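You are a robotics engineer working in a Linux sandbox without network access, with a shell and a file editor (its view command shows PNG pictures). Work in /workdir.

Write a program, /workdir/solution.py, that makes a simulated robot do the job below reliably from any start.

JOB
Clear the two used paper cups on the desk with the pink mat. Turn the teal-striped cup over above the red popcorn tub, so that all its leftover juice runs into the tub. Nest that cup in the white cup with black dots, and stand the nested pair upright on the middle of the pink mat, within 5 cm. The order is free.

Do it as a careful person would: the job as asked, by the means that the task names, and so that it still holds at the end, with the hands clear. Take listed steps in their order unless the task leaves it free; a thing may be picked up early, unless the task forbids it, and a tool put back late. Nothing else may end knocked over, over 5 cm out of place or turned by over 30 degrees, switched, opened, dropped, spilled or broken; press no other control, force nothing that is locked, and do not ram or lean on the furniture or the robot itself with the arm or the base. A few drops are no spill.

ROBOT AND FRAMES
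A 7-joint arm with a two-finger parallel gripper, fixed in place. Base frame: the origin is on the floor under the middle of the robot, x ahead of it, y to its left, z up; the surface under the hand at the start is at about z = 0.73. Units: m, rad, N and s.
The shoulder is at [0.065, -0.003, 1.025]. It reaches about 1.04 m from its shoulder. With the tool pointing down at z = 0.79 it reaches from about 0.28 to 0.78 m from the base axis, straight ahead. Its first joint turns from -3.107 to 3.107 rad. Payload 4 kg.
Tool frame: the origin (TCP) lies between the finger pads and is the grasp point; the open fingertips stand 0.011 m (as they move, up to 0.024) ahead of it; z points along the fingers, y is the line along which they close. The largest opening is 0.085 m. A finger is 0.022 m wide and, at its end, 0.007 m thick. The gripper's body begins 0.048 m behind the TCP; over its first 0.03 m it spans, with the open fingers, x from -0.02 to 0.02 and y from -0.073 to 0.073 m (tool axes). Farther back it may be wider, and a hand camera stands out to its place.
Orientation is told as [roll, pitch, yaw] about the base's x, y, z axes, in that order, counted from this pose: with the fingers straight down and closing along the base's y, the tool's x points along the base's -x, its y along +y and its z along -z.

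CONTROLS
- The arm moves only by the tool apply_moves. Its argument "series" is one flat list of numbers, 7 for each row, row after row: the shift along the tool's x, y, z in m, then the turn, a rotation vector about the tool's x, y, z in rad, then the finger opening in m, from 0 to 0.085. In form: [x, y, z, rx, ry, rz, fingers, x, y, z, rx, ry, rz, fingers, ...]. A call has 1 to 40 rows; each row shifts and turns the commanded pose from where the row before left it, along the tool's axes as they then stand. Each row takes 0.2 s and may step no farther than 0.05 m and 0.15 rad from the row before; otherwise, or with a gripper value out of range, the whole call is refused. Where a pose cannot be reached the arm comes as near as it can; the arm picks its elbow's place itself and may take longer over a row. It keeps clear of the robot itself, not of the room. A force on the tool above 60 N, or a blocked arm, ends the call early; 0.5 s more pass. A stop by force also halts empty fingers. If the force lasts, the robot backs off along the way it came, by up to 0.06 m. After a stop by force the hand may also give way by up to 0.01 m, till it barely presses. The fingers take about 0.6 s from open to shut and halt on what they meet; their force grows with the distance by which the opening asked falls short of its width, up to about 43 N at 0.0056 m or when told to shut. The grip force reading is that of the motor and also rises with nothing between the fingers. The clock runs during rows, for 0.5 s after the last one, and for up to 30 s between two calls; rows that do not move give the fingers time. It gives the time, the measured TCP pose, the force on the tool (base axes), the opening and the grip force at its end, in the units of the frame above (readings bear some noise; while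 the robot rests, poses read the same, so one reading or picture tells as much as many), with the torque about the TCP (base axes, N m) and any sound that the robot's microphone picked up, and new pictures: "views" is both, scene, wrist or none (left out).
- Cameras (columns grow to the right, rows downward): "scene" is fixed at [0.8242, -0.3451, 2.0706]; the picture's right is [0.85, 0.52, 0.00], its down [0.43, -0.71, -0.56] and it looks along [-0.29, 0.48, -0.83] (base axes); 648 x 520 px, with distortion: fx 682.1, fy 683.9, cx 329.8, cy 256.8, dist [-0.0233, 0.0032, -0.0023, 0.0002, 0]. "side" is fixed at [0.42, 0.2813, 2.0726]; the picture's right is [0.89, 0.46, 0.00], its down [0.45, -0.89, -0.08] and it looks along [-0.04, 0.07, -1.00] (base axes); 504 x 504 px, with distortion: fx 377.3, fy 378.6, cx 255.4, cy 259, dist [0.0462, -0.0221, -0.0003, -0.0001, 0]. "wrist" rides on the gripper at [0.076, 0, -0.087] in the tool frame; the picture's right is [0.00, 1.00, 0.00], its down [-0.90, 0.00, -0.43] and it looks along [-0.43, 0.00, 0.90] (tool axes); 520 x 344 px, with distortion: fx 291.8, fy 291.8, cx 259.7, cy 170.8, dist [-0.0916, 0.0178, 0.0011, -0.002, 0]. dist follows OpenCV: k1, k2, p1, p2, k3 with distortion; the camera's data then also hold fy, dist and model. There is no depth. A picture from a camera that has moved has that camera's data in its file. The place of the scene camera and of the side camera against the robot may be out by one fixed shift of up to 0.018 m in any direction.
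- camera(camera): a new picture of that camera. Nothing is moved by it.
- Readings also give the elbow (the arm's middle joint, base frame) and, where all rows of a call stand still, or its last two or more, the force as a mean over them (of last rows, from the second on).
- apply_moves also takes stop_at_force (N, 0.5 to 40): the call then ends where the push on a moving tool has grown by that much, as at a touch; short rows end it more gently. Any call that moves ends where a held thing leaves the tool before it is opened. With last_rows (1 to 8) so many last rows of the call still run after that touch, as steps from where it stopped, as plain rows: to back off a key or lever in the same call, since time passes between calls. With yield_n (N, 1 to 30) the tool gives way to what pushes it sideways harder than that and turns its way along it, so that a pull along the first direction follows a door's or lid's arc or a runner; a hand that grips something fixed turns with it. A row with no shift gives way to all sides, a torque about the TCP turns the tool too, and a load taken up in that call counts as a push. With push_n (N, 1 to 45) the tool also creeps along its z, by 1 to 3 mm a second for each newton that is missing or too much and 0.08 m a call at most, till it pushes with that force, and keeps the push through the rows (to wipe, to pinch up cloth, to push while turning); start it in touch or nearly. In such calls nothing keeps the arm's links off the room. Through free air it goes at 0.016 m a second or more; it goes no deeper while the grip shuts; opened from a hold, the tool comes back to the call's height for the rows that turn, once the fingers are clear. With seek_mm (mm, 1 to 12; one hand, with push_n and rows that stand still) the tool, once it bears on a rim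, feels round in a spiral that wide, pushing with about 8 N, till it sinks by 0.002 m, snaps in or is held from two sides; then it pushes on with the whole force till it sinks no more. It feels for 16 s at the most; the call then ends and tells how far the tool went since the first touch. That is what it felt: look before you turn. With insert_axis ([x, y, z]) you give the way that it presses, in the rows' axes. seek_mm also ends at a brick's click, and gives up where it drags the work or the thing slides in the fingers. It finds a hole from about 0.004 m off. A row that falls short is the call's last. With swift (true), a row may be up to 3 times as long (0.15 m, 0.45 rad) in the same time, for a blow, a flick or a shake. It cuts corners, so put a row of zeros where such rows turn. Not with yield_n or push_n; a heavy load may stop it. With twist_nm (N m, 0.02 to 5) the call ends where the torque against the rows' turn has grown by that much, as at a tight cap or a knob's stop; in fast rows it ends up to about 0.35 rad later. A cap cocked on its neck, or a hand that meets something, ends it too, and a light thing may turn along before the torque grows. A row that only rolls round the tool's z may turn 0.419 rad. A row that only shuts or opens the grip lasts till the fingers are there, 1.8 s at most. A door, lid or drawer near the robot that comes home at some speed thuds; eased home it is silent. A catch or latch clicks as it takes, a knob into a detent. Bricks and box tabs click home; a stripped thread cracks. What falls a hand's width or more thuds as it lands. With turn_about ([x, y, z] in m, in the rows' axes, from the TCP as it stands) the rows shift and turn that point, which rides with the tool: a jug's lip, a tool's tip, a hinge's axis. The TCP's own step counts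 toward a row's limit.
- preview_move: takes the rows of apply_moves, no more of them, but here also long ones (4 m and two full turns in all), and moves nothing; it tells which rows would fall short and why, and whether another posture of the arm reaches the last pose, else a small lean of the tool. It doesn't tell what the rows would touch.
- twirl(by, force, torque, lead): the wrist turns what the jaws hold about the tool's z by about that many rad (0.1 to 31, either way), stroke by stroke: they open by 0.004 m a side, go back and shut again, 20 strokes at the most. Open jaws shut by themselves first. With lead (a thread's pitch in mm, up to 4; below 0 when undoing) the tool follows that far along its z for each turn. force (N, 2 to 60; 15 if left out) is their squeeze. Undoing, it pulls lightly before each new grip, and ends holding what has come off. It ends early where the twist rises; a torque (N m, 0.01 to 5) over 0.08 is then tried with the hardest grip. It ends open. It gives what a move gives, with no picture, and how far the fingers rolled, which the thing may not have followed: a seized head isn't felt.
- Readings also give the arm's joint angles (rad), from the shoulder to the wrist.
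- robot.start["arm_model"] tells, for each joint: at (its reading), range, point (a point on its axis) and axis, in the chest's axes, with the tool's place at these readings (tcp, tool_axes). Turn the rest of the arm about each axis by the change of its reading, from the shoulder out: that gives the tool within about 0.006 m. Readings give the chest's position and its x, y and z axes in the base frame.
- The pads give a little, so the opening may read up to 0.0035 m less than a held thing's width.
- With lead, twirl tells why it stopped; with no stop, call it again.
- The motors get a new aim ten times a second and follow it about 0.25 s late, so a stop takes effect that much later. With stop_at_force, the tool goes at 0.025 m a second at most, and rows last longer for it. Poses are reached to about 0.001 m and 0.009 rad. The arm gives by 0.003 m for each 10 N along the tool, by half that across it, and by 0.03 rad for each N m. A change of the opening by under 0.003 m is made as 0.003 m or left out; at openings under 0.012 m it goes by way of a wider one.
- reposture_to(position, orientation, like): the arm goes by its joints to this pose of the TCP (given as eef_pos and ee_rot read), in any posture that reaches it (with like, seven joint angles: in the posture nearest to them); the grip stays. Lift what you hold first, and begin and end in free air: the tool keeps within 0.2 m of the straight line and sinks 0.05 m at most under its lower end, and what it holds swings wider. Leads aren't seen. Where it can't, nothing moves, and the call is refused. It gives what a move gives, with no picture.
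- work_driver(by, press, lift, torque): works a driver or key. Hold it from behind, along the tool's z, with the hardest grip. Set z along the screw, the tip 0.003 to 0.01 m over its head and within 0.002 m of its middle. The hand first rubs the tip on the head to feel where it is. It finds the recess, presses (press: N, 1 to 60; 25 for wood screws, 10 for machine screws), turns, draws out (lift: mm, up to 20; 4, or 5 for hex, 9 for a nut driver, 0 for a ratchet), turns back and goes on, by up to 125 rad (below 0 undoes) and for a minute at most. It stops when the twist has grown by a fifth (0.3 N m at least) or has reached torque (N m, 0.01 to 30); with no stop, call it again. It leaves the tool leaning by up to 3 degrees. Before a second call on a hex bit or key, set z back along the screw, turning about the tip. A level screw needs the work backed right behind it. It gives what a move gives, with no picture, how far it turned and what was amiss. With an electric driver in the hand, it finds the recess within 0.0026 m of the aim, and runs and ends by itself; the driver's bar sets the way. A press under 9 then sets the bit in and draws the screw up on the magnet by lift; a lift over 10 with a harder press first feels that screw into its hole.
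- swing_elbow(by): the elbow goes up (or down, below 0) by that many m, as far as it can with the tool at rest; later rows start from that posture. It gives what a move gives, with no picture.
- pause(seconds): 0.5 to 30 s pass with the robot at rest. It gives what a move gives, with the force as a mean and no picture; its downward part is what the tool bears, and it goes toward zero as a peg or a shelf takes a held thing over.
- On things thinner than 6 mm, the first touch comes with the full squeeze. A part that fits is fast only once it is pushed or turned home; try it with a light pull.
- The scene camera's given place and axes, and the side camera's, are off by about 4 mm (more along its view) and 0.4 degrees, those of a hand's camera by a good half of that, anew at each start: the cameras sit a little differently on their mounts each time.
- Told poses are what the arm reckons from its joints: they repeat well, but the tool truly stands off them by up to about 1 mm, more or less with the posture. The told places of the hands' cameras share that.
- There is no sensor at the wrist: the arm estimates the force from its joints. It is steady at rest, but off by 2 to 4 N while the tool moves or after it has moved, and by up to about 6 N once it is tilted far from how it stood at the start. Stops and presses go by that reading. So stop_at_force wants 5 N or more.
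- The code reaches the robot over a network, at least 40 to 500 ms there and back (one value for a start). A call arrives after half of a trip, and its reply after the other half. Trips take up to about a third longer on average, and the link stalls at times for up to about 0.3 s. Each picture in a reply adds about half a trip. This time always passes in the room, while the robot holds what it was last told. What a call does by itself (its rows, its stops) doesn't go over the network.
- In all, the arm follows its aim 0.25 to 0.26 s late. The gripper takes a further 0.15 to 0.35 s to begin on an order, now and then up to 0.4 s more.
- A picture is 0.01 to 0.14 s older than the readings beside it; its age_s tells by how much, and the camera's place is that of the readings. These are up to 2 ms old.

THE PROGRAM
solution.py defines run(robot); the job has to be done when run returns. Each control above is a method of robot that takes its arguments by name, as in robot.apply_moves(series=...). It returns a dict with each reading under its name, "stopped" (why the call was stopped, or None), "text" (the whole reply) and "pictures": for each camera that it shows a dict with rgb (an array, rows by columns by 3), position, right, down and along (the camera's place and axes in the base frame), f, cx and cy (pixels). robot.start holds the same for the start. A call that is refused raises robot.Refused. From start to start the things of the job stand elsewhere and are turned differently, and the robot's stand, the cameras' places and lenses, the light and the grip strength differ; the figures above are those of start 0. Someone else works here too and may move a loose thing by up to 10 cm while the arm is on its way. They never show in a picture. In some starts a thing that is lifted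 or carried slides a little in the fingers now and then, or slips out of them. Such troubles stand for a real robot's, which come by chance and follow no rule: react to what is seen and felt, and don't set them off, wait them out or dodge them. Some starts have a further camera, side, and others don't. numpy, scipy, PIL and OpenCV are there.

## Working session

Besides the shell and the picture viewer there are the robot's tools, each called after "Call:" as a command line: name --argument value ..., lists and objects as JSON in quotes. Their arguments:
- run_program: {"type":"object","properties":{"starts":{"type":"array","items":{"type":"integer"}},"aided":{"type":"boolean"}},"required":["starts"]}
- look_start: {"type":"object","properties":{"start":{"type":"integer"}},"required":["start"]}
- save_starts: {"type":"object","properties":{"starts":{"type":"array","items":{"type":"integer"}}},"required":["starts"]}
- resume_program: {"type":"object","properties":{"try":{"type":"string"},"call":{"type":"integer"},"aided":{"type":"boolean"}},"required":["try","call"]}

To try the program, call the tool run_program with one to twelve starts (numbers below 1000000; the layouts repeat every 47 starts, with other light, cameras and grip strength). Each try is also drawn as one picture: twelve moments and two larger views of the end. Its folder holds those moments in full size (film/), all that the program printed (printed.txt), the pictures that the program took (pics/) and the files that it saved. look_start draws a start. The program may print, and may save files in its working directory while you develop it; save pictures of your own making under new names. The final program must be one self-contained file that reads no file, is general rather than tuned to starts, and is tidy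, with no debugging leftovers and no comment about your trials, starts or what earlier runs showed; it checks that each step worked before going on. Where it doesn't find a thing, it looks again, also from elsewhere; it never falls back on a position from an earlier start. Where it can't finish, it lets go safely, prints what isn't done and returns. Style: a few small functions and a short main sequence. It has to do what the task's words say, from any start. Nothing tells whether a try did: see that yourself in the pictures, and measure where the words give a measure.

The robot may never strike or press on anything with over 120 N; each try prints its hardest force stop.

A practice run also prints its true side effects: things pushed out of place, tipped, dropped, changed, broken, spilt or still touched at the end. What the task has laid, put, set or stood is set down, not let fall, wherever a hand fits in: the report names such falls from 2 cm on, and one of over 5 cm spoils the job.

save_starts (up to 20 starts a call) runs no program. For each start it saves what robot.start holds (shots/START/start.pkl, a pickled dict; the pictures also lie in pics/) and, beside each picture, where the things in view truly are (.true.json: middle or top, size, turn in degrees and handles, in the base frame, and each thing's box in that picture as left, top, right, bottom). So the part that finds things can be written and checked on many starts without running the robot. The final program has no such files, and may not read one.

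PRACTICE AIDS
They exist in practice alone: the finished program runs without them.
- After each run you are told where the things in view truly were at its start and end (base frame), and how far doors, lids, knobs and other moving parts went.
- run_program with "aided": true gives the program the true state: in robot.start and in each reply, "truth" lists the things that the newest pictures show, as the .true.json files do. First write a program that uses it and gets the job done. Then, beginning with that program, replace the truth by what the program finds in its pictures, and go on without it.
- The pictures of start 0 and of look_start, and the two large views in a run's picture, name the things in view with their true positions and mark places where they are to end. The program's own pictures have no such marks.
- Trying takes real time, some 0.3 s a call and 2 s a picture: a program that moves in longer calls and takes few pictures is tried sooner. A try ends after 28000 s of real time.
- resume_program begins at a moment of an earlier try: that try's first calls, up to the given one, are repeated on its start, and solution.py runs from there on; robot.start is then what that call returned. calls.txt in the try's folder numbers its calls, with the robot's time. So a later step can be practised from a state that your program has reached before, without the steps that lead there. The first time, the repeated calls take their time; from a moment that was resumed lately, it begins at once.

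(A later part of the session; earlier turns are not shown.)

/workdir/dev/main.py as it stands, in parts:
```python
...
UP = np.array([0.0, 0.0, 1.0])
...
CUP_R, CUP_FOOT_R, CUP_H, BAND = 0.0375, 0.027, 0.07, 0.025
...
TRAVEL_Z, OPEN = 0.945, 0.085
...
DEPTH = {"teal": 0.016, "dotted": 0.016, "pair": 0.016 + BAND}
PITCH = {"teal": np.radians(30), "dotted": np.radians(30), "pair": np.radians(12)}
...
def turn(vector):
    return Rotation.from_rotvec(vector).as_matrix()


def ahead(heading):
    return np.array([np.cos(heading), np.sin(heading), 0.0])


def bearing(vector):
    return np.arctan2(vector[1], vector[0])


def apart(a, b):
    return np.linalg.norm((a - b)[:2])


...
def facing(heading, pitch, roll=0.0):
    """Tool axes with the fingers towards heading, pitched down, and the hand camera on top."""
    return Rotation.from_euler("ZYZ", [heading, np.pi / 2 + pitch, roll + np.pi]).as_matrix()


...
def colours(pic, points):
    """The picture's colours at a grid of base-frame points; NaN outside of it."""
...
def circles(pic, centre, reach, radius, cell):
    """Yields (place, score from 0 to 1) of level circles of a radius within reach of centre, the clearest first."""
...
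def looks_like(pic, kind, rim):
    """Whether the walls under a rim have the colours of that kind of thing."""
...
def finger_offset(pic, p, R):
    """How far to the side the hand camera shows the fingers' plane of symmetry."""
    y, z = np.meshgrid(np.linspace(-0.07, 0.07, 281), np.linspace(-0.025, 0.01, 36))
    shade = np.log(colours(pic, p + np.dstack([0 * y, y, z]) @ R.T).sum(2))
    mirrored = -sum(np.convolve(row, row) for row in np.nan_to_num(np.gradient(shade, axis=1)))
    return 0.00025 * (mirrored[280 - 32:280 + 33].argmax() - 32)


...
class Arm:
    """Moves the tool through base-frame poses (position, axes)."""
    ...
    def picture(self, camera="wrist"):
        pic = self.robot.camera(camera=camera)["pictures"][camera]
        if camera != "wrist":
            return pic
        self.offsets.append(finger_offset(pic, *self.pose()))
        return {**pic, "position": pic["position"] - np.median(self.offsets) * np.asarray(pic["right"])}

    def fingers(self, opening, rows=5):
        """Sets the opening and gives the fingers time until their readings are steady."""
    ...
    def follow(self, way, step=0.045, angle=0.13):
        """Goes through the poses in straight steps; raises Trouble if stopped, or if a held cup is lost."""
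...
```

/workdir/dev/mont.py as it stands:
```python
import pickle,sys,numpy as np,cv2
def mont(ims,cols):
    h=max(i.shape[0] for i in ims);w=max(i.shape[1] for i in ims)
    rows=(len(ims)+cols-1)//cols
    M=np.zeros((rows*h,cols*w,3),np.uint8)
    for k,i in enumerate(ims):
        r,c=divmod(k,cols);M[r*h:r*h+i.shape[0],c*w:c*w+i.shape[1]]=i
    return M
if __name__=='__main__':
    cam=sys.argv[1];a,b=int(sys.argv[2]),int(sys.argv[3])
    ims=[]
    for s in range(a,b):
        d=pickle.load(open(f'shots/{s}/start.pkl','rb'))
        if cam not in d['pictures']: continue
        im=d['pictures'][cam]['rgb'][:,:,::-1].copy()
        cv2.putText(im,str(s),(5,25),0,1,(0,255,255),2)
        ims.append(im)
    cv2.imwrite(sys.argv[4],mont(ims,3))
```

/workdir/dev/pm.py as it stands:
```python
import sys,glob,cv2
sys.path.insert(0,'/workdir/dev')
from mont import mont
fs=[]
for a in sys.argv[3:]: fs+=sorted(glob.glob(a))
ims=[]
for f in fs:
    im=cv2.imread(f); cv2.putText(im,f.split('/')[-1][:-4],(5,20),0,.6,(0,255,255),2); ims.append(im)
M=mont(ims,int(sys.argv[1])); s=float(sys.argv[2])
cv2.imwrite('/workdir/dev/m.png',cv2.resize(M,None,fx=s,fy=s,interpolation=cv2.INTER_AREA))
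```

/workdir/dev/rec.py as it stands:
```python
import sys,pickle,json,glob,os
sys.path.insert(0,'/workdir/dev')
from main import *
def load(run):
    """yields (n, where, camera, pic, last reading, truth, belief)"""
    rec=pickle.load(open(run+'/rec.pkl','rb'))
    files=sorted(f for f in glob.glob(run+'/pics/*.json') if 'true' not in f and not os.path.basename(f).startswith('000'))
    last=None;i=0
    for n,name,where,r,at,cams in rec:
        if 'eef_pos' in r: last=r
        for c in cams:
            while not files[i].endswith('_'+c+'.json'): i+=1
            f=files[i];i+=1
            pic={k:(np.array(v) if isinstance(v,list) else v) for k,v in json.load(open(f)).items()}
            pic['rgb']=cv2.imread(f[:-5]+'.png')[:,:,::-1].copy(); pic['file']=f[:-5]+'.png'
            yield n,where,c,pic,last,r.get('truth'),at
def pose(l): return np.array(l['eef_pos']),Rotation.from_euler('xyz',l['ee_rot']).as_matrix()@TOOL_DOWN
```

```bash
cd /workdir && cut -d'|' -f1 runs/010_start3/trace.txt | cut -c1-170; echo; cut -d'|' -f1 runs/010_start1/trace.txt | cut -c1-170 | sed -n 5,45p
```

```text
1 survey/mat_corners/views/picture scene T:t[0.473, -0.132, 0.765]/0 p[0.382, -0.438, 0.785]/0 t[0.65, -0.306, 0.765]/0
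2 survey/search/views/picture scene
3 survey/search/views/picture scene
4 survey/search/views/picture scene
5 get_ready/take_posture/swing 0 t11.4 [0.633, -0.298, 1.099] w85.1 f0.0 Fz-2 
6 centre_dotted/centre/inspect/travel/swing 0 t14.2 [0.533, -0.291, 0.945] w85.1 f0.0 Fz-3 
7 centre_dotted/centre/inspect/travel/follow 1 t15.0 [0.534, -0.292, 0.945] w85.1 f0.1 Fz-2 
8 centre_dotted/centre/inspect/look/picture wrist
9 centre_dotted/centre/inspect/look/picture scene
10 centre_dotted/centre/pick/follow 5 t17.3 [0.577, -0.299, 0.83] w85.1 f0.0 Fz0 
11 centre_dotted/centre/pick/look/picture wrist
12 centre_dotted/centre/pick/follow 7 t19.4 [0.645, -0.304, 0.784] w85.1 f0.1 Fz-1 
13 centre_dotted/centre/pick/picture wrist
14 centre_dotted/centre/pick/fingers 5 t21.6 [0.645, -0.304, 0.785] w68.8 f5.0 Fz2 T:t[0.473, -0.132, 0.765]/0 p[0.382, -0.438, 0.785]/0 t[0.651, -0.305, 0.765]/0 
15 centre_dotted/centre/pick/fingers 2 t22.5 [0.645, -0.304, 0.785] w68.8 f5.3 Fz2 
16 centre_dotted/centre/pick/follow 3 t23.7 [0.644, -0.305, 0.797] w68.5 f4.8 Fz-0 H[7, 0, -19]/1 
17 centre_dotted/centre/pick/follow/call wrist H[7, 0, -19]/1
18 centre_dotted/centre/set_down/travel/rise/follow 6 t25.7 [0.645, -0.306, 0.946] w68.5 f4.9 Fz-4 H[7, -1, -20]/0 
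19 centre_dotted/centre/set_down/travel/swing 0 t28.3 [0.579, 0.183, 0.945] w68.0 f3.1 Fz-1 H[8, 0, -18]/3 
20 centre_dotted/centre/set_down/travel/swing 0 t30.2 [0.486, 0.284, 0.945] w68.0 f3.8 Fz-1 H[8, 0, -18]/3 
21 centre_dotted/centre/set_down/travel/follow 1 t31.1 [0.486, 0.284, 0.945] w68.0 f3.9 Fz-2 H[8, 0, -18]/2 
22 centre_dotted/centre/set_down/follow 5 t33.5 [0.485, 0.286, 0.808] w68.0 f3.6 Fz-2 H[8, -1, -18]/3 
23 centre_dotted/centre/set_down/follow 4 t34.9 [0.485, 0.285, 0.788] w68.0 f3.7 Fz-2 H[8, 0, -18]/3 
24 centre_dotted/centre/set_down/let_go/fingers 5 t36.8 [0.485, 0.285, 0.788] w85.1 f0.1 Fz-1 T:t[0.473, -0.132, 0.765]/0 p[0.382, -0.438, 0.785]/0 t[0.487, 0.291, 0.768]
25 centre_dotted/centre/set_down/let_go/follow 3 t38.0 [0.485, 0.285, 0.827] w85.1 f0.1 Fz-2 
26 centre_dotted/centre/inspect/travel/rise/follow 5 t39.8 [0.486, 0.284, 0.946] w85.1 f0.1 Fz-2 
27 centre_dotted/centre/inspect/travel/swing 0 t41.4 [0.463, 0.176, 0.946] w85.1 f0.1 Fz-1 
28 centre_dotted/centre/inspect/travel/follow 1 t42.2 [0.463, 0.177, 0.944] w85.1 f0.0 Fz-0 
29 centre_dotted/centre/inspect/look/picture wrist
30 centre_dotted/centre/inspect/look/picture scene
31 centre_dotted/centre/pick/follow 4 t44.4 [0.472, 0.221, 0.834] w85.1 f0.1 Fz-1 
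32 centre_dotted/centre/pick/look/picture wrist
33 make_safe/rise/follow 5 t46.4 [0.472, 0.222, 0.946] w85.1 f0.1 Fz-2 
34 centre_dotted/centre/inspect/travel/swing 0 t47.4 [0.463, 0.182, 0.946] w85.1 f0.0 Fz-1 
35 centre_dotted/centre/inspect/travel/follow 1 t48.2 [0.463, 0.182, 0.945] w85.1 f0.1 Fz-2 
36 centre_dotted/centre/inspect/look/picture wrist
37 centre_dotted/centre/inspect/look/picture scene
38 centre_dotted/centre/pick/follow 4 t50.2 [0.473, 0.22, 0.832] w85.1 f0.0 Fz1 
39 centre_dotted/centre/pick/look/picture wrist
40 centre_dotted/centre/pick/follow 7 t52.4 [0.486, 0.291, 0.787] w85.1 f0.0 Fz-2 
41 centre_dotted/centre/pick/picture wrist
42 make_safe/rise/follow 7 t54.5 [0.486, 0.291, 0.945] w85.1 f0.1 Fz-1 
43 centre_dotted/centre/inspect/travel/swing 0 t56.1 [0.464, 0.183, 0.946] w85.1 f0.1 Fz-1 
44 centre_dotted/centre/inspect/travel/follow 1 t56.9 [0.463, 0.183, 0.945] w85.1 f0.1 Fz-3 
45 centre_dotted/centre/inspect/look/picture wrist
46 centre_dotted/centre/inspect/look/picture scene
47 centre_dotted/centre/pick/follow 4 t59.0 [0.471, 0.22, 0.832] w85.1 f0.1 Fz-1 
48 centre_dotted/centre/pick/look/picture wrist
49 make_safe/rise/follow 5 t60.7 [0.471, 0.221, 0.946] w85.1 f0.2 Fz-2 
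50 centre_dotted/centre/inspect/travel/swing 0 t61.8 [0.463, 0.181, 0.946] w85.1 f0.1 Fz-1 
51 centre_dotted/centre/inspect/travel/follow 1 t62.6 [0.464, 0.182, 0.944] w85.1 f0.0 Fz0 
52 centre_dotted/centre/inspect/look/picture wrist
53 centre_dotted/centre/inspect/look/picture scene
54 centre_dotted/centre/pick/follow 4 t64.6 [0.472, 0.22, 0.832] w85.1 f0.0 Fz-2 
55 centre_dotted/centre/pick/look/picture wrist
56 make_safe/rise/follow 5 t66.4 [0.471, 0.22, 0.946] w85.1 f0.0 Fz-2 
57 centre_dotted/centre/inspect/travel/swing 0 t67.5 [0.464, 0.181, 0.946] w85.1 f0.1 Fz-1 
58 centre_dotted/centre/inspect/travel/follow 1 t68.2 [0.463, 0.18, 0.945] w85.1 f0.0 Fz0 
59 centre_dotted/centre/inspect/look/picture wrist
60 centre_dotted/centre/inspect/look/picture scene
61 centre_dotted/centre/pick/follow 4 t70.3 [0.472, 0.221, 0.833] w85.1 f0.1 Fz-2 
62 centre_dotted/centre/pick/look/picture wrist
63 make_safe/rise/follow 5 t72.2 [0.472, 0.22, 0.945] w85.1 f0.1 Fz-1 

5 get_ready/take_posture/swing 0 t10.1 [0.575, 0.4, 1.1] w85.1 f0.0 Fz0 
6 centre_dotted/centre/inspect/travel/swing 0 t12.5 [0.604, 0.418, 0.945] w85.1 f0.0 Fz1 
7 centre_dotted/centre/inspect/travel/follow 1 t13.5 [0.604, 0.418, 0.945] w85.1 f0.1 Fz0 
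8 centre_dotted/centre/inspect/look/picture wrist
9 centre_dotted/centre/inspect/look/picture scene
10 centre_dotted/centre/pick/follow 4 t16.1 [0.638, 0.428, 0.83] w85.1 f0.1 Fz-0 T:t[0.567, 0.039, 0.765]/0 p[0.797, 0.286, 0.785]/0 t[0.661, 0.442, 0.765]/0 
11 centre_dotted/centre/pick/look/picture wrist T:t[0.567, 0.039, 0.765]/0 p[0.797, 0.286, 0.785]/0 t[0.646, 0.432, 0.765]/0
12 make_safe/rise/follow 5 t18.2 [0.638, 0.428, 0.946] w85.1 f0.1 Fz-1 T:t[0.567, 0.039, 0.765]/0 p[0.797, 0.286, 0.785]/0 t[0.639, 0.427, 0.765]/0 
13 centre_dotted/centre/inspect/travel/swing 0 t20.1 [0.556, 0.368, 0.946] w85.1 f0.1 Fz-1 
14 centre_dotted/centre/inspect/travel/follow 1 t21.0 [0.556, 0.368, 0.944] w85.1 f0.1 Fz-1 
15 centre_dotted/centre/inspect/look/picture wrist
16 centre_dotted/centre/inspect/look/picture scene
17 centre_dotted/centre/pick/follow 4 t23.7 [0.581, 0.388, 0.829] w85.1 f0.1 Fz1 
18 centre_dotted/centre/pick/look/picture wrist
19 centre_dotted/centre/pick/follow 7 t26.2 [0.638, 0.429, 0.784] w85.1 f0.2 Fz2 
20 centre_dotted/centre/pick/picture wrist
21 centre_dotted/centre/pick/fingers 5 t28.8 [0.638, 0.428, 0.785] w68.4 f6.1 Fz4 T:t[0.567, 0.039, 0.765]/0 p[0.797, 0.286, 0.785]/0 t[0.64, 0.429, 0.765]/0 
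22 centre_dotted/centre/pick/fingers 2 t29.9 [0.638, 0.428, 0.785] w68.4 f6.1 Fz4 
23 centre_dotted/centre/pick/follow 3 t31.2 [0.638, 0.428, 0.798] w68.8 f8.2 Fz-0 H[2, -1, -20]/0 
24 centre_dotted/centre/pick/follow/call wrist H[2, -1, -20]/0
25 centre_dotted/centre/set_down/travel/rise/follow 6 t33.5 [0.638, 0.429, 0.945] w68.0 f5.3 Fz0 H[2, 0, -20]/0 
26 centre_dotted/centre/set_down/travel/swing 0 t36.3 [0.433, 0.577, 0.945] w68.0 f5.6 Fz1 H[2, 0, -20]/0 
27 centre_dotted/centre/set_down/travel/swing 0 t38.3 [0.245, 0.62, 0.945] w68.0 f5.2 Fz1 H[2, 0, -20]/0 
28 centre_dotted/centre/set_down/travel/follow 1 t39.2 [0.246, 0.62, 0.945] w68.0 f5.5 Fz-0 H[2, 0, -20]/0 
29 centre_dotted/centre/set_down/follow 5 t41.0 [0.246, 0.62, 0.808] w68.0 f6.3 Fz3 H[2, -1, -20]/0 
30 centre_dotted/centre/set_down/follow 4 t42.5 [0.245, 0.619, 0.788] w68.0 f6.1 Fz4 H[2, 0, -20]/0 
31 centre_dotted/centre/set_down/let_go/fingers 5 t44.6 [0.245, 0.619, 0.787] w85.1 f0.1 Fz1 T:t[0.567, 0.039, 0.765]/0 p[0.797, 0.286, 0.785]/0 t[0.245, 0.621, 0.768]/0 
32 centre_dotted/centre/set_down/let_go/follow 3 t45.9 [0.245, 0.62, 0.827] w85.1 f0.0 Fz-1 
33 centre_dotted/centre/inspect/travel/rise/follow 5 t47.6 [0.245, 0.619, 0.946] w85.1 f0.0 Fz-1 
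34 centre_dotted/centre/inspect/travel/swing 0 t49.2 [0.257, 0.51, 0.946] w85.1 f0.1 Fz-1 
35 centre_dotted/centre/inspect/travel/follow 1 t50.1 [0.257, 0.511, 0.944] w85.1 f0.0 Fz0 
36 centre_dotted/centre/inspect/look/picture wrist
37 centre_dotted/centre/inspect/look/picture scene
38 empty_and_nest/inspect/travel/swing 0 t55.6 [0.505, 0.02, 0.945] w85.1 f0.2 Fz0 
39 empty_and_nest/inspect/travel/swing 0 t57.0 [0.488, -0.038, 0.945] w85.1 f0.1 Fz1 
40 empty_and_nest/inspect/travel/follow 1 t57.9 [0.488, -0.038, 0.945] w85.1 f0.0 Fz1 
41 empty_and_nest/inspect/look/picture wrist
42 empty_and_nest/inspect/look/picture scene
43 empty_and_nest/pick/follow 5 t60.7 [0.518, -0.01, 0.829] w85.1 f0.0 Fz3 
44 empty_and_nest/pick/look/picture wrist
45 empty_and_nest/pick/follow 7 t63.2 [0.566, 0.039, 0.784] w85.1 f0.1 Fz2 
```

```bash
cd /workdir && cat > dev/t8.py <<'E'
from rec import *
import sys
for run in sys.argv[1:]:
  offs=[]; o=[]
  for n,w,c,pic,l,T,at in load(run):
    if c!='wrist' or not l: continue
    p,R=pose(l); offs.append(finger_offset(pic,p,R)); pic['position']=pic['position']-np.median(offs)*pic['right']
    tag={'inspect/look/picture':'I','pick/look/picture':'N','pick/picture':'G','nest/look/picture':'F'}.get(next((k for k in ('inspect/look/picture','pick/look/picture','pick/picture','nest/look/picture') if w.endswith(k)),None))
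    if not tag: continue
    f=ahead(bearing(R[:,2])); aim=p+f*{'I':.11,'N':.07,'G':0,'F':.2}[tag]
    t=min((t for t in T if t['name']=='treat cup'),key=lambda t:apart(np.array(t['centre']),aim)-t['centre'][2]*.3*(tag!='F'))
    rim=np.array(t['centre'])+.035*UP
    r,s=next(circles(pic,rim,.02,CUP_R,.001))
    o.append('%s(%.0f,%.0f;%.2f)'%(tag,1000*(r-rim)@f,1000*(r-rim)@R[:,1],s))
  print(run,'off %.1f'%(1000*np.median(offs)),' '.join(o))
E
cd dev && python3 t8.py ../runs/010_start*; cd ..; for s in 0 1 2; do grep -h -o "^[0-9]* [a-z_/]* .* H\[.*\]/[0-9]*" runs/010_start$s/trace.txt | sed 's/.* H/H/' | uniq | tr '\n' ' '; echo; done; grep -h "STOP\|##" runs/010_start*/trace.txt | cut -c1-200
```

```text
../runs/010_start0 off -3.6 I(0,0;0.91) N(-1,-1;0.92) G(-1,1;0.65) I(1,0;0.71) I(0,0;0.86) N(-1,-1;0.88) G(0,0;0.65) F(-1,-0;0.65) I(0,0;0.66) I(0,0;0.68)
../runs/010_start1 off 0.8 I(-0,-3;0.92) N(-0,-1;0.80) I(0,-2;0.91) N(-0,-1;0.92) G(-1,-1;0.65) I(-1,-3;0.78) I(1,-3;0.93) N(0,-1;0.93) G(-1,-1;0.67) F(-1,-3;0.76) F(-1,-3;0.77) I(-1,-2;0.73) I(-2,-2;0.74)
../runs/010_start2 off -1.8 I(-1,1;0.93) N(3,9;0.72) I(-1,1;0.91) N(-3,1;0.84) G(-3,2;0.58) I(-0,1;0.73) I(-1,-1;0.93) N(-3,1;0.90) G(-3,1;0.65) F(-3,-1;0.63) I(-3,1;0.64) I(-3,1;0.65)
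../runs/010_start3 off -1.0 I(-3,0;0.91) N(-5,-0;0.74) G(-5,0;0.49) I(-2,-1;0.68) N(-1,0;0.40) I(-2,0;0.68) N(-0,-1;0.41) G(-7,-4;0.38) I(-2,-1;0.66) N(-1,0;0.40) I(-2,-1;0.66) N(-0,-2;0.39) I(-2,0;0.68) N(-0,-1;0.40)
H[7, -1, -20]/1 H[8, -1, -20]/1 H[8, 0, -20]/1 H[8, -1, -20]/1 H[8, 0, -20]/1 H[8, -1, -20]/0 H[5, 0, -19]/0 H[5, -1, -19]/1 H[5, 0, -19]/1 H[5, 0, -19]/0 H[5, 0, -20]/1 H[5, 0, -20]/0 H[5, 0, -20]/34 H[5, 0, -19]/34 H[5, 0, -20]/90 H[5, 0, -20]/160 H[5, 0, -20]/0 H[5, -1, -20]/0 H[5, 0, -20]/0 H[5, -1, -20]/0 H[5, -1, -19]/0 H[5, 0, -20]/0 H[5, -1, -20]/0 
H[2, -1, -20]/0 H[2, 0, -20]/0 H[2, -1, -20]/0 H[2, 0, -20]/0 H[2, -1, -20]/1 H[3, -1, -21]/0 H[3, -1, -20]/1 H[4, -1, -20]/1 H[4, -1, -21]/34 H[3, -2, -20]/35 H[4, 1, -19]/90 H[5, 2, -18]/90 H[4, 2, -18]/159 H[5, 0, -18]/3 H[5, 1, -18]/4 H[5, 1, -18]/3 H[4, 1, -18]/3 H[4, 1, -18]/4 H[5, 1, -18]/4 H[6, -1, -10]/18 H[7, 0, -10]/18 H[7, -1, -10]/15 
H[5, 1, -20]/0 H[4, 1, -21]/0 H[4, 2, -21]/0 H[4, 1, -20]/0 H[4, 2, -20]/0 H[5, 1, -20]/1 H[6, 2, -20]/1 H[5, 2, -21]/1 H[5, 1, -20]/34 H[6, -1, -19]/90 H[5, -2, -21]/159 H[5, 1, -21]/0 H[6, 2, -21]/0 H[5, 1, -20]/1 H[5, 1, -21]/0 H[5, 2, -21]/0 H[5, 1, -20]/1 H[4, 3, -19]/1 H[4, 2, -20]/1 H[5, 2, -20]/1 
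14 centre_dotted/centre/pick/fingers 5 t20.4 [0.692, 0.509, 0.785] w65.3 f29.1 Fz1 T:t[0.553, 0.295, 0.765]/0 p[0.544, 0.071, 0.785]/0 t[0.696, 0.512, 0.766]/0 STOP stopped in row 5: the held thing le
15 centre_dotted/centre/pick/fingers 2 t21.2 [0.692, 0.51, 0.785] w67.5 f12.4 Fz3 T:t[0.553, 0.295, 0.765]/0 p[0.544, 0.071, 0.785]/0 t[0.697, 0.513, 0.765]/0 STOP stopped in row 2: the held thing lef
16 centre_dotted/centre/pick/fingers 2 t22.4 [0.692, 0.509, 0.785] w67.5 f9.1 Fz2 T:t[0.553, 0.295, 0.765]/0 p[0.544, 0.071, 0.785]/0 t[0.698, 0.514, 0.765]/0 STOP stopped in row 2: the held thing lef
42 empty_and_nest/pick/fingers 5 t61.0 [0.552, 0.296, 0.784] w67.8 f5.8 Fz4 T:t[0.555, 0.295, 0.766]/0 p[0.544, 0.071, 0.785]/0 t[0.212, 0.662, 0.768]/0 STOP stopped in row 5: the held thing left the 
43 empty_and_nest/pick/fingers 2 t62.2 [0.552, 0.296, 0.784] w76.2 f1.3 Fz3 T:t[0.556, 0.295, 0.765]/0 p[0.544, 0.071, 0.785]/0 t[0.212, 0.662, 0.768]/0 STOP stopped in row 2: the held thing left the 
70 empty_and_nest/nest/travel/follow 3 t113.2 [0.305, 0.428, 0.876] w66.5 f2.9 Fz1 H[6, -1, -10]/18 STOP stopped in row 3: the held thing left the tool; the commande |q[0.4, 0.7, -0.0, 2.1, 1.6, -1.0,
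```

```bash
cd /workdir && cut -d'|' -f1 runs/010_start1/trace.txt | cut -c1-150 | sed -n 64,84p; cat > dev/pp.py <<'E'
from rec import *
import sys,os
fs=[]
for a in sys.argv[3:]:
    run,ns=a.split(':'); ns=[int(x) for x in ns.split(',')]
    fs+=[pic['file'] for n,w,c,pic,l,T,at in load('/workdir/runs/'+run) if n in ns]
os.system('python3 /workdir/dev/pm.py %s %s '%tuple(sys.argv[1:3])+' '.join(fs))
E
cd dev; python3 pp.py 3 0.8 010_start1:72,73,77,78 010_start3:29,32,41 010_start1:48,49
```

```text
64 empty_and_nest/nest/travel/swing 0 t106.7 [0.296, 0.446, 0.946] w67.6 f5.0 Fz3 H[5, 1, -18]/3 
65 empty_and_nest/nest/travel/follow 3 t108.0 [0.298, 0.445, 0.876] w67.6 f4.7 Fz1 H[4, 1, -18]/3 
66 empty_and_nest/nest/look/picture wrist H[4, 1, -18]/3
67 empty_and_nest/nest/look/picture scene H[4, 1, -18]/4
68 empty_and_nest/nest/travel/rise/follow 4 t110.5 [0.298, 0.446, 0.946] w67.6 f5.4 Fz-0 H[5, 1, -18]/4 
69 empty_and_nest/nest/travel/swing 0 t111.6 [0.305, 0.428, 0.945] w67.6 f4.7 Fz0 H[5, 1, -18]/4 
70 empty_and_nest/nest/travel/follow 3 t113.2 [0.305, 0.428, 0.876] w66.5 f2.9 Fz1 H[6, -1, -10]/18 STOP stopped in row 3: the held thing left the too
71 empty_and_nest/nest/travel/follow/call wrist H[6, -1, -10]/18
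72 empty_and_nest/nest/travel/follow/check_grip/fingers 2 t114.6 [0.305, 0.428, 0.876] w66.5 f1.9 Fz1 H[6, -1, -10]/18 
73 empty_and_nest/nest/travel/follow 1 t115.5 [0.305, 0.428, 0.877] w66.5 f2.4 Fz0 H[6, -1, -10]/18 
74 empty_and_nest/nest/look/picture wrist H[6, -1, -10]/18
75 empty_and_nest/nest/look/picture scene H[6, -1, -10]/18
76 empty_and_nest/nest/follow 7 t118.8 [0.243, 0.62, 0.878] w66.5 f2.4 Fz-0 H[7, 0, -10]/18 
77 empty_and_nest/nest/follow 8 t121.1 [0.243, 0.619, 0.824] w66.5 f2.4 Fz4 H[7, -1, -10]/15 
78 empty_and_nest/nest/let_go/fingers 5 t123.2 [0.244, 0.619, 0.824] w85.1 f0.0 Fz3 T:t[0.245, 0.62, 0.794]/0 p[0.797, 0.286, 0.785]/0 t[0.245, 0.62, 
79 empty_and_nest/nest/let_go/follow 3 t124.6 [0.243, 0.619, 0.864] w85.1 f0.1 Fz-2 
80 empty_and_nest/inspect/travel/rise/follow 4 t126.1 [0.243, 0.619, 0.945] w85.1 f0.0 Fz-2 
81 empty_and_nest/inspect/travel/swing 0 t128.8 [0.266, 0.511, 0.945] w85.1 f0.1 Fz-0 
82 empty_and_nest/inspect/travel/follow 1 t129.7 [0.266, 0.511, 0.945] w85.1 f0.0 Fz-1 
83 empty_and_nest/inspect/look/picture wrist
84 empty_and_nest/inspect/look/picture scene
```

View /workdir/dev/m.png

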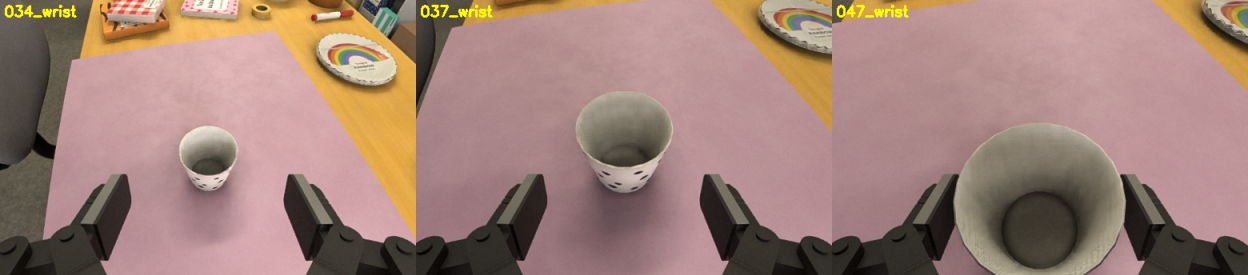

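```bash
cd /workdir/dev; python3 pp.py 3 0.8 010_start1:66,71,74 010_start2:11,54,58; python3 - <<'E'
from rec import *
for run in ('../runs/010_start3','../runs/010_start2'):
  for n,w,c,pic,l,T,at in load(run):
    if c=='wrist' and ('pick/look' in w or 'inspect/look' in w) and 'centre_dotted' in w:
        rim=at['dotted']; r,s=next(circles(pic,rim,.13,CUP_R,.003)); t=min((np.array(t['centre']) for t in T),key=lambda t:apart(t,r))
        print(n,w[-25:],np.round(rim,3),np.round(r,3),round(float(s),2),looks_like(pic,'dotted',r),t)
E
cut -d'|' -f1 ../runs/010_start2/trace.txt | cut -c1-170 | sed -n 9,13p
```

```text
8 ntre/inspect/look/picture [ 0.642 -0.303  0.8  ] [ 0.648 -0.303  0.8  ] 0.89 True [ 0.65  -0.306  0.765]
11 /centre/pick/look/picture [ 0.647 -0.306  0.8  ] [ 0.644 -0.303  0.8  ] 0.81 True [ 0.65  -0.306  0.765]
29 ntre/inspect/look/picture [0.486 0.284 0.803] [0.486 0.29  0.803] 0.75 True [0.487 0.291 0.768]
32 /centre/pick/look/picture [0.486 0.289 0.803] [0.486 0.289 0.803] 0.58 True [0.487 0.291 0.768]
36 ntre/inspect/look/picture [0.486 0.289 0.803] [0.486 0.289 0.803] 0.74 True [0.487 0.291 0.768]
39 /centre/pick/look/picture [0.487 0.289 0.803] [0.484 0.289 0.803] 0.61 True [0.487 0.291 0.768]
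45 ntre/inspect/look/picture [0.486 0.291 0.803] [0.486 0.291 0.803] 0.72 True [0.487 0.291 0.768]
48 /centre/pick/look/picture [0.486 0.289 0.803] [0.486 0.289 0.803] 0.57 True [0.487 0.291 0.768]
52 ntre/inspect/look/picture [0.486 0.289 0.803] [0.486 0.289 0.803] 0.73 True [0.487 0.291 0.768]
55 /centre/pick/look/picture [0.486 0.288 0.803] [0.483 0.288 0.803] 0.59 True [0.487 0.291 0.768]
59 ntre/inspect/look/picture [0.486 0.288 0.803] [0.486 0.291 0.803] 0.73 True [0.487 0.291 0.768]
62 /centre/pick/look/picture [0.487 0.289 0.803] [0.484 0.289 0.803] 0.57 True [0.487 0.291 0.768]
9 ntre/inspect/look/picture [0.497 0.348 0.8  ] [0.476 0.351 0.8  ] 0.91 True [0.477 0.353 0.765]
12 /centre/pick/look/picture [0.478 0.352 0.8  ] [0.442 0.328 0.8  ] 0.7 True [0.435 0.325 0.765]
16 ntre/inspect/look/picture [0.444 0.326 0.8  ] [0.435 0.323 0.8  ] 0.87 True [0.435 0.325 0.765]
19 /centre/pick/look/picture [0.436 0.324 0.8  ] [0.436 0.321 0.8  ] 0.81 True [0.435 0.325 0.765]
37 ntre/inspect/look/picture [0.139 0.661 0.803] [0.136 0.664 0.803] 0.74 True [0.137 0.663 0.768]
9 centre_dotted/centre/inspect/look/picture wrist
10 centre_dotted/centre/inspect/look/picture scene
11 centre_dotted/centre/pick/follow 5 t21.1 [0.462, 0.284, 0.83] w85.1 f0.2 Fz2 T:t[0.474, 0.069, 0.765]/0 p[0.723, 0.203, 0.785]/0 t[0.441, 0.329, 0.765]/0 
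12 centre_dotted/centre/pick/look/picture wrist T:t[0.474, 0.069, 0.765]/0 p[0.723, 0.203, 0.785]/0 t[0.435, 0.325, 0.765]/0
13 make_safe/rise/follow 5 t23.1 [0.463, 0.284, 0.945] w85.1 f0.0 Fz-0 
```

View /workdir/dev/m.png

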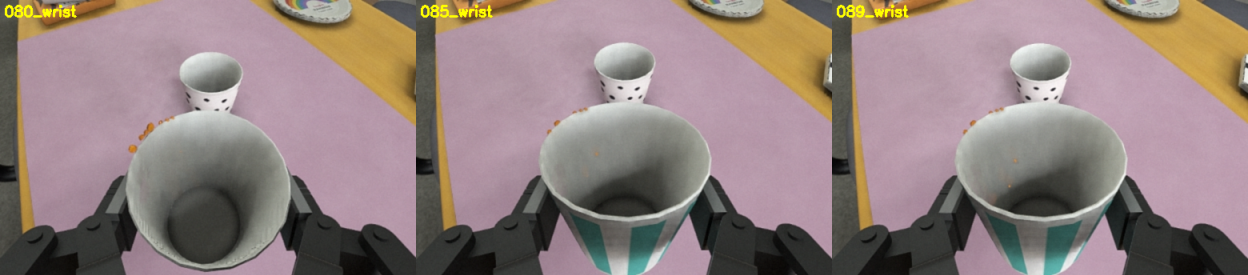

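```bash
cd /workdir && grep -c "STOP" runs/008_start0/trace.txt runs/008_start4/trace.txt; grep "pick/fingers" runs/008_start0/trace.txt | cut -d' ' -f1,3,8,9,10 | tr '\n' ';'; cat dev/main.py > solution.py; cat >> solution.py <<'E'

def run(robot):
    import pickle
    arm = Arm(robot); data = []
    rng = np.random.default_rng(int(robot.start['time_s']*10))
    def cup(r, near):
        return min((t for t in r['truth'] if t['name']=='treat cup'), key=lambda t: apart(np.array(t['centre']), near))
    p, R = arm.pose(); h = bearing(R[:,2]); near = p + 0.11*ahead(h)
    r = robot.camera(camera='wrist')
    arm.picture()
    for i, (pitch, depth, fwd) in enumerate([(30,.016,.003),(12,.024,0),(48,.014,.003),(20,.006,.006),(40,.004,-.004),(6,.016,-.006),(55,.008,.0),(30,.026,-.004),(36,.016,.002),(24,.016,.008)]):
        t = cup(r, near); rim = np.array(t['centre']) + .035*UP
        R = facing(h, np.radians(pitch)); p = rim - depth*UP + fwd*ahead(h)
        arm.follow([(p + 0.055*UP - 0.02*ahead(h), R), (p, R)], step=0.02)
        log = []
        for o in ([0.066] if i % 2 else [0.076, 0.072, 0.069, 0.066]):
            arm.opening = o
            arm.reading = robot.apply_moves(series=[0,0,0,0,0,0,o]*4); log.append('%.1f/%.1f%s' % (1000*arm.reading['width'], arm.reading['finger_force'], '!' if arm.reading['stopped'] else ''))
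        arm.fingers(0.066, 2)
        try: arm.follow([(p + 0.015*UP, R)], step=0.005)
        except Trouble as e: print(e)
        pic = arm.picture(); t = cup(arm.reading, near)
        data.append((pic, arm.pose(), t, pitch))
        print(pitch, depth, fwd, log, '%.1f/%.1f' % (1000*arm.reading['width'], arm.reading['finger_force']), np.round(1000*(np.array(t['centre'])+.02*UP-rim)), t['tilt'])
        arm.follow([(p, R)], step=0.005)
        arm.fingers(OPEN)
        arm.follow([(p + 0.055*UP - 0.02*ahead(h), R)], step=0.02)
        r = arm.reading
    pickle.dump(data, open('grips.pkl','wb'))
E
```

```text
runs/008_start0/trace.txt:5
runs/008_start4/trace.txt:0
15 5 w65.9 f10.4 Fz4;16 2 w65.9 f10.4 Fz4;43 5 w67.8 f11.3 Fz4;44 2 w67.2 f6.9 Fz4;80 5 w70.1 f5.3 Fz3;81 2 w70.1 f5.3 Fz3;111 5 w70.1 f5.0 Fz4;112 2 w70.1 f5.0 Fz4;154 5 w70.4 f2.9 Fz3;155 2 w67.5 f28.0 Fz7;156 2 w70.1 f3.4 Fz2;157 2 w70.1 f3.9 Fz2;197 5 w69.4 f4.2 Fz3;198 2 w69.4 f4.2 Fz3;240 5 w68.5 f5.2 Fz6;241 2 w68.5 f6.2 Fz7;
```

Call:
resume_program --try "010_start3" --call 28 --aided true

```text
start 3: the program ran to its end; ended at 174 s after 97 calls; force stops 0; side effects: none; picture: runs/011_start3/film.png
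truly, at the start (base frame, m): treat cup middle [0.473, -0.132, 0.765], turned 79.0 degrees; popcorn tub middle [0.382, -0.438, 0.785], turned 13.0 degrees; treat cup middle [0.65, -0.306, 0.765], turned -167.0 degrees; pink desk mat middle [0.495, 0.279, 0.731], turned -179.0 degrees
truly, at the end (base frame, m): treat cup middle [0.473, -0.132, 0.765], turned 79.0 degrees; popcorn tub middle [0.382, -0.438, 0.785], turned 13.0 degrees; treat cup middle [0.487, 0.3, 0.768], turned -76.0 degrees; pink desk mat middle [0.495, 0.279, 0.731], turned -179.0 degrees
30 0.016 0.003 ['76.5/0.0', '72.8/0.4', '70.4/3.1', '68.5/5.7'] 68.0/5.0 [ 0.  1. -1.] 1
12 0.024 0 ['67.5/3.1'] 67.2/3.2 [1. 0. 0.] 0
48 0.014 0.003 ['76.0/0.0', '72.8/1.5', '70.4/3.3', '68.5/5.6'] 68.5/4.8 [ 1.  2. -1.] 1
20 0.006 0.006 ['68.5/6.2'] 68.5/4.7 [ 0.  1. -1.] 1
40 0.004 -0.004 ['76.5/0.0', '72.8/0.9', '70.7/3.3', '68.5/5.9'] 68.5/5.5 [-1.  1. -1.] 1
6 0.016 -0.006 ['68.5/4.5'] 68.0/4.4 [0. 2. 0.] 1
55 0.008 0.0 ['76.0/0.1', '72.8/1.0', '70.4/3.5', '68.5/6.3'] 68.0/5.2 [ 1.  2. -2.] 0
30 0.026 -0.004 ['67.2/3.6'] 67.2/2.8 [ 0.  0. -1.] 0
36 0.016 0.002 ['76.0/0.0', '72.3/0.8', '70.4/3.1', '68.5/5.4'] 68.5/4.7 [ 0.  1. -2.] 0
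24 0.016 0.008 ['68.8/4.9'] 68.5/4.8 [ 0.  1. -1.] 1
```

Call:
resume_program --try "010_start0" --call 7 --aided true

```text
start 0: the program ran to its end; ended at 176 s after 115 calls; force stops 0; side effects: none; picture: runs/012_start0/film.png
truly, at the start (base frame, m): treat cup middle [0.553, 0.295, 0.765], turned 139.0 degrees; popcorn tub middle [0.544, 0.071, 0.785], turned 32.0 degrees; treat cup middle [0.693, 0.51, 0.765], turned 59.0 degrees; pink desk mat middle [0.216, 0.654, 0.731], turned 47.0 degrees
truly, at the end (base frame, m): treat cup middle [0.571, 0.294, 0.765], turned 138.0 degrees; popcorn tub middle [0.544, 0.071, 0.785], turned 32.0 degrees; treat cup middle [0.736, 0.549, 0.765], turned 65.0 degrees; pink desk mat middle [0.216, 0.654, 0.731], turned 47.0 degrees; plate pack middle [0.919, 0.466, 0.74], turned 45.0 degrees; plate pack middle [0.601, 0.813, 0.74], turned 45.0 degrees
30 0.016 0.003 ['76.2/0.0', '71.7/2.4', '70.4/3.7!', '68.5/10.1!'] 67.5/5.5 [10.  9. -1.] 0
12 0.024 0 ['67.8/3.4!'] 67.2/4.4 [3. 3. 0.] 0
48 0.014 0.003 ['76.5/0.0', '72.3/3.3', '70.1/5.2', '68.5/13.2!'] 67.8/6.8 [6. 5. 0.] 0
20 0.006 0.006 ['67.5/8.1'] 67.8/7.3 [3. 3. 1.] 0
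40 0.004 -0.004 ['76.2/0.0', '73.6/5.1!', '71.0/3.7!', '69.4/2.5!'] 67.5/7.6 [6. 6. 2.] 1
6 0.016 -0.006 ['65.9/10.3'] 65.9/9.5 [ 1.  1. -4.] 0
55 0.008 0.0 ['76.2/0.0', '73.0/1.7', '68.8/6.7', '67.8/8.4'] 67.5/6.8 [ 1.  0. -4.] 0
30 0.026 -0.004 ['65.9/5.8'] 65.6/5.4 [ 0. -1. -3.] 1
36 0.016 0.002 ['76.5/0.0', '71.7/2.7', '69.4/4.2', '67.8/3.9!'] 67.5/5.8 [3. 3. 1.] 0
24 0.016 0.008 ['67.8/18.5!'] 65.9/8.6 [ 6.  7. -1.] 0
```

Call:
resume_program --try "010_start1" --call 40 --aided true

```text
start 1: the program ran to its end; ended at 211 s after 97 calls; force stops 0; side effects: none; picture: runs/013_start1/film.png
truly, at the start (base frame, m): treat cup middle [0.567, 0.039, 0.765], turned -63.0 degrees; popcorn tub middle [0.797, 0.286, 0.785], turned 48.0 degrees; treat cup middle [0.696, 0.467, 0.765], turned -61.0 degrees; pink desk mat middle [0.251, 0.619, 0.731], turned 47.0 degrees
truly, at the end (base frame, m): treat cup middle [0.582, 0.047, 0.765], turned -61.0 degrees; popcorn tub middle [0.797, 0.286, 0.785], turned 48.0 degrees; treat cup middle [0.245, 0.621, 0.768], turned -1.0 degrees; pink desk mat middle [0.251, 0.619, 0.731], turned 47.0 degrees
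30 0.016 0.003 ['76.4/0.0', '73.0/0.3!', '76.0/2.8!', '68.4/6.7'] 68.0/5.0 [ 3.  2. -1.] 0
12 0.024 0 ['67.6/4.6'] 67.3/3.7 [ 1.  0. -1.] 0
48 0.014 0.003 ['76.0/0.1', '73.3/1.7', '70.7/2.8!', '68.4/7.2'] 68.4/5.9 [1. 2. 0.] 0
20 0.006 0.006 ['68.4/6.1'] 68.4/6.6 [ 2.  2. -1.] 0
40 0.004 -0.004 ['76.4/0.6', '73.0/1.8', '71.8/0.0', '69.2/6.7'] 68.8/6.2 [ 3.  1. -1.] 0
6 0.016 -0.006 ['68.0/5.9'] 68.4/5.5 [ 0.  0. -1.] 1
55 0.008 0.0 ['76.4/0.1', '73.3/1.9', '78.7/0.1!', '68.4/7.3'] 68.4/6.3 [ 1.  1. -3.] 0
30 0.026 -0.004 ['67.3/3.0'] 67.3/2.9 [0. 0. 0.] 1
36 0.016 0.002 ['76.0/0.1', '73.0/2.2', '78.7/0.0!', '68.8/5.1'] 68.8/5.4 [2. 1. 0.] 0
24 0.016 0.008 ['68.0/6.8'] 68.0/6.3 [1. 1. 0.] 0
```

```bash
cd /workdir/dev && cat > t9.py <<'E'
from rec import *
from mont import mont
import time
D=[]
for run in ('011_start3','012_start0','013_start1'):
    for pic,(p,R),t,pitch in pickle.load(open(f'../runs/{run}/grips.pkl','rb')):
        H=R@facing(0,PITCH['teal']).T
        rim=np.array(t['centre'])+.035*UP
        D.append((run,pic,p,R,H.T@(rim-p),np.radians(30-pitch)))
if __name__=='__main__':
    ims=[]
    for run,pic,p,R,off,th in D:
        im=pic['rgb'][:,:,::-1].copy(); H=R@facing(0,PITCH['teal']).T; rim=p+H@off
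        for r,d in ((CUP_R,0),(.0255,.066)):
            a=np.linspace(0,6.283,40); P=rim+np.c_[r*np.cos(a),r*np.sin(a),-d+0*a]
            x=(P-pic['position'])@np.c_[pic['right'],pic['down'],pic['along']]
            uv=cv2.projectPoints(x,np.zeros(3),np.zeros(3),np.array([[pic['f'],0,pic['cx']],[0,pic['fy'],pic['cy']],[0,0,1]]),np.array(pic['dist'],float))[0][:,0]
            for u in uv: cv2.circle(im,tuple(np.int32(u)),1,(0,0,255),-1)
        ims.append(im[60:,110:410])
    cv2.imwrite('m.png',cv2.resize(mont(ims,10),None,fx=.62,fy=.62,interpolation=cv2.INTER_AREA))
E
python3 t9.py
```

```text
(no output)
```

View /workdir/dev/m.png

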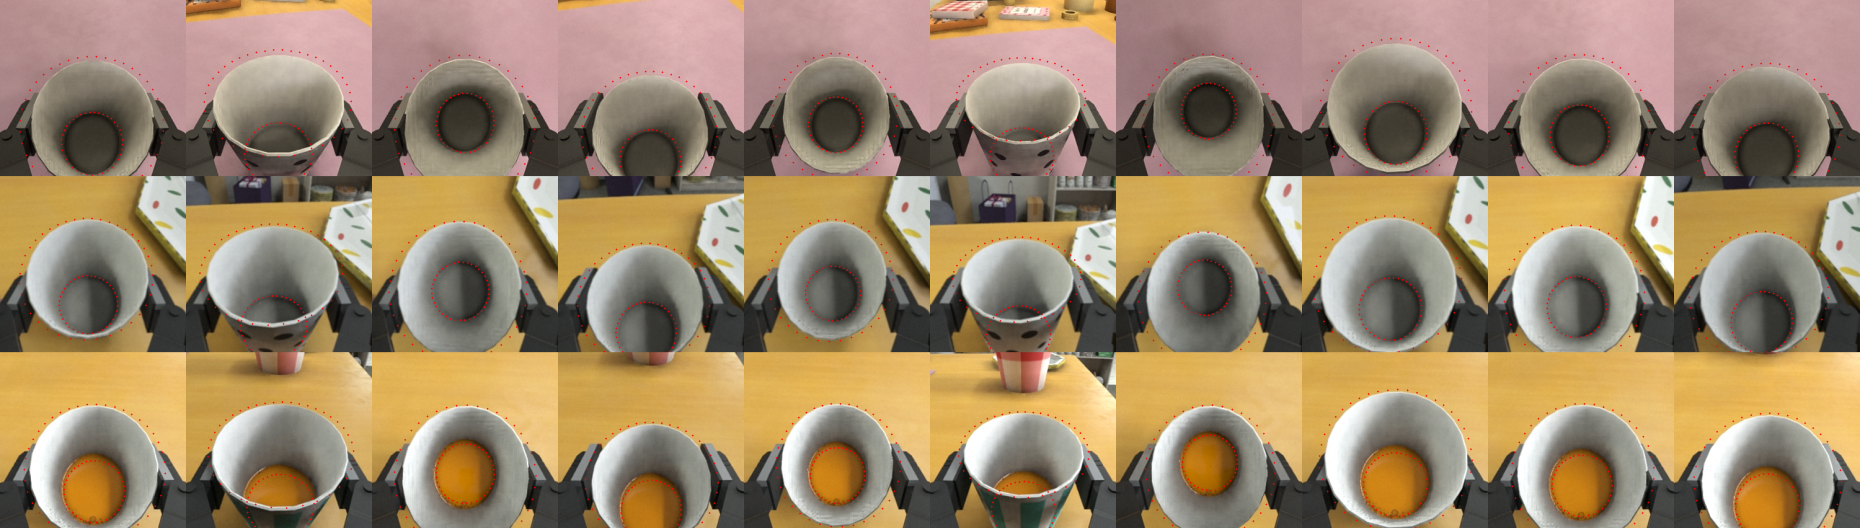

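```bash
cd /workdir/dev && cat > t10.py <<'E'
from t9 import *
import itertools
FLOOR=(.0255,.066); RIM=(.0375,.0355)
def cup_fit(pic, origin, axes, fits):
    """How well cups (rim shift, tilt vector; in axes) match the edges of the rim and the floor inside."""
    angle = np.linspace(0, 2*np.pi, 48, endpoint=False)
    ring = np.c_[np.cos(angle), np.sin(angle), 0*angle]
    rim, frame = origin + fits[:, :3] @ axes.T, axes @ Rotation.from_rotvec(np.c_[fits[:, 3:], 0*fits[:, 0]]).as_matrix()
    def shade(radii, depth):
        return np.log(colours(pic, rim[:, None] + (ring * [*radii, 0] - depth*UP) @ frame.transpose(0, 2, 1)) + 20)
    d=D_
    edge = np.linalg.norm((shade(np.add(RIM,d), 0) - shade(np.add(RIM,-d), 0)) @ MIX, axis=2)
    floor = (shade([FLOOR[0]+1.5*d]*2, FLOOR[1]) - shade([FLOOR[0]-1.5*d]*2, FLOOR[1])).mean(2)
    eye = np.einsum("nij,ni->nj", frame, pic["position"] - rim)[:, None]
    passing = eye + (ring*FLOOR[0] - FLOOR[1]*UP - eye) * eye[..., 2:] / (eye[..., 2:] + FLOOR[1])
    floor = floor * (np.linalg.norm(passing, axis=2) < CUP_R - 0.003)
    return np.nanmean(np.nan_to_num(np.tanh(edge/.2)) + np.nan_to_num(np.tanh(floor/.2)), axis=1)
MIX=np.float32([[1, 1.5, 1], [1, -1.5, 1], [1, 0, -2]]) / 2
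def held(pic,p,R,kind='teal'):
    global D_
    H=R@facing(0,PITCH[kind]).T
    best=np.array([0,0,DEPTH[kind],0,0.])
    for steps,counts,D_ in (((.003,0,.003,0,.07),(7,0,6,0,8),.002),((.0015,.0015,.0015,.04,.035),(2,2,2,2,2),.0012),((.0007,.0007,.0007,.02,.017),(1,1,2,1,2),.001)):
        fits=best+np.array(list(itertools.product(*[np.arange(-n,n+1)*s for s,n in zip(steps,counts)])))
        sc=cup_fit(pic,p,H,fits); best=fits[sc.argmax()]
    return best,sc.max()
if __name__=='__main__':
  for run,pic,p,R,off,th in D:
    t=time.time(); b,s=held(pic,p,R); t=time.time()-t
    foot=b[:3]-.07*turn([b[3],b[4],0])[:,2]-(off-.07*turn([0,th,0])[:,2])
    print(run,'true',np.round(1000*off),'%4.0f'%np.degrees(th),'err',np.round(1000*(b[:3]-off)),np.round(np.degrees(b[3:]-[0,th])),'foot',np.round(1000*foot),'%.2f %.2fs'%(s,t))
E
python3 t10.py
```

```text
011_start3 true [-3. -0. 16.]    0 err [ 3. -1. -7.] [1. 1.] foot [ 2.  1. -7.] 1.58 0.30s
011_start3 true [ 8. -0. 23.]   18 err [ 2.  2. -8.] [-2. -1.] foot [ 3. -1. -8.] 1.12 0.30s
011_start3 true [-6. -1. 12.]  -18 err [-5. -0. -0.] [ 0. -4.] foot [-0. -0.  2.] 1.43 0.31s
011_start3 true [-4.  0.  7.]   10 err [  3.   0. -10.] [0. 1.] foot [  2.   0. -10.] 1.29 0.29s
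011_start3 true [5. 0. 4.]  -10 err [ 3. -0. -9.] [ 0. -0.] foot [ 4. -0. -9.] 1.79 0.27s
011_start3 true [14.  1. 12.]   24 err [ 1.  0. -9.] [-1. -2.] foot [  3.  -1. -10.] 0.97 0.28s
011_start3 true [-1. -0.  7.]  -25 err [ 4. -0. -7.] [0. 1.] foot [ 3. -0. -7.] 1.69 0.27s
011_start3 true [ 4. -1. 25.]    0 err [ 2.  2. -5.] [-1.  1.] foot [ 1.  0. -5.] 1.77 0.28s
011_start3 true [-3.  0. 14.]   -6 err [ 4. -0. -7.] [0. 1.] foot [ 3. -0. -8.] 1.66 0.27s
011_start3 true [-6. -0. 16.]    6 err [ 4.  0. -8.] [0. 1.] foot [ 3.  0. -8.] 1.37 0.28s
012_start0 true [11. -0. 16.]    0 err [-0. -1. -1.] [ 1. -1.] foot [ 1.  1. -1.] 1.69 0.27s
012_start0 true [11. -0. 22.]   18 err [-0.  0. -3.] [ 0. -2.] foot [ 2.  0. -3.] 1.30 0.28s
012_start0 true [ 0. -0. 15.]  -18 err [-9. -3.  6.] [ 3. -6.] foot [-2.  1.  9.] 1.28 0.28s
012_start0 true [0. 0. 7.]   10 err [ 1. -1. -6.] [ 1. -1.] foot [ 3.  0. -6.] 1.34 0.29s
012_start0 true [11.  0.  8.]  -10 err [ 1. -1. -4.] [ 2. -0.] foot [ 1.  2. -4.] 1.54 0.28s
012_start0 true [13. -0. 10.]   24 err [-1. -2. -4.] [  5. -33.] foot [38.  4. -9.] 1.07 0.28s
012_start0 true [-1.  0.  6.]  -25 err [ 3. -0. -2.] [1. 1.] foot [ 2.  1. -3.] 1.44 0.29s
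012_start0 true [ 5. -0. 24.]    0 err [ 1. -1. -1.] [1. 0.] foot [ 1.  1. -1.] 1.57 0.28s
012_start0 true [ 1. -0. 16.]   -6 err [-5. -3.  3.] [ 3. -4.] foot [-0.  1.  3.] 1.42 0.29s
012_start0 true [ 3. -0. 15.]    6 err [ 1. -2. -3.] [ 2. -1.] foot [ 2.  1. -3.] 1.44 0.29s
013_start1 true [ 1. -1. 16.]    0 err [-20.   2.  14.] [ -2. -15.] foot [-1. -0. 16.] 1.25 0.29s
013_start1 true [ 8. -1. 22.]   18 err [-1.  1.  2.] [  2. -44.] foot [51.  3.  6.] 0.96 0.28s
013_start1 true [-5.  0. 13.]  -18 err [-18.   1.  16.] [ -2. -10.] foot [-7. -1. 21.] 1.26 0.29s
013_start1 true [-3. -0.  6.]   10 err [-7.  1. -7.] [ -1. -48.] foot [48. -0.  6.] 1.12 0.29s
013_start1 true [ 6. -1.  5.]  -10 err [-24.   2.  17.] [ -2. -16.] foot [-6. -1. 23.] 1.31 0.30s
013_start1 true [12. -0. 11.]   24 err [-29.  -0.   7.] [  3. -55.] foot [35.  4. 11.] 1.09 0.30s
013_start1 true [-1. -1.  6.]  -25 err [-15.   2.  13.] [-2. -8.] foot [-7. -0. 18.] 1.33 0.29s
013_start1 true [ 4. -0. 26.]    0 err [-20.   2.  10.] [ -2. -16.] foot [-1. -1. 13.] 1.18 0.29s
013_start1 true [-2. -1. 16.]   -6 err [-23.  -0.  15.] [  0. -16.] foot [-4. -0. 19.] 1.22 0.30s
013_start1 true [-5. -0. 17.]    6 err [-8.  2. -8.] [ -3. -42.] foot [41. -2.  5.] 1.04 0.30s
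```

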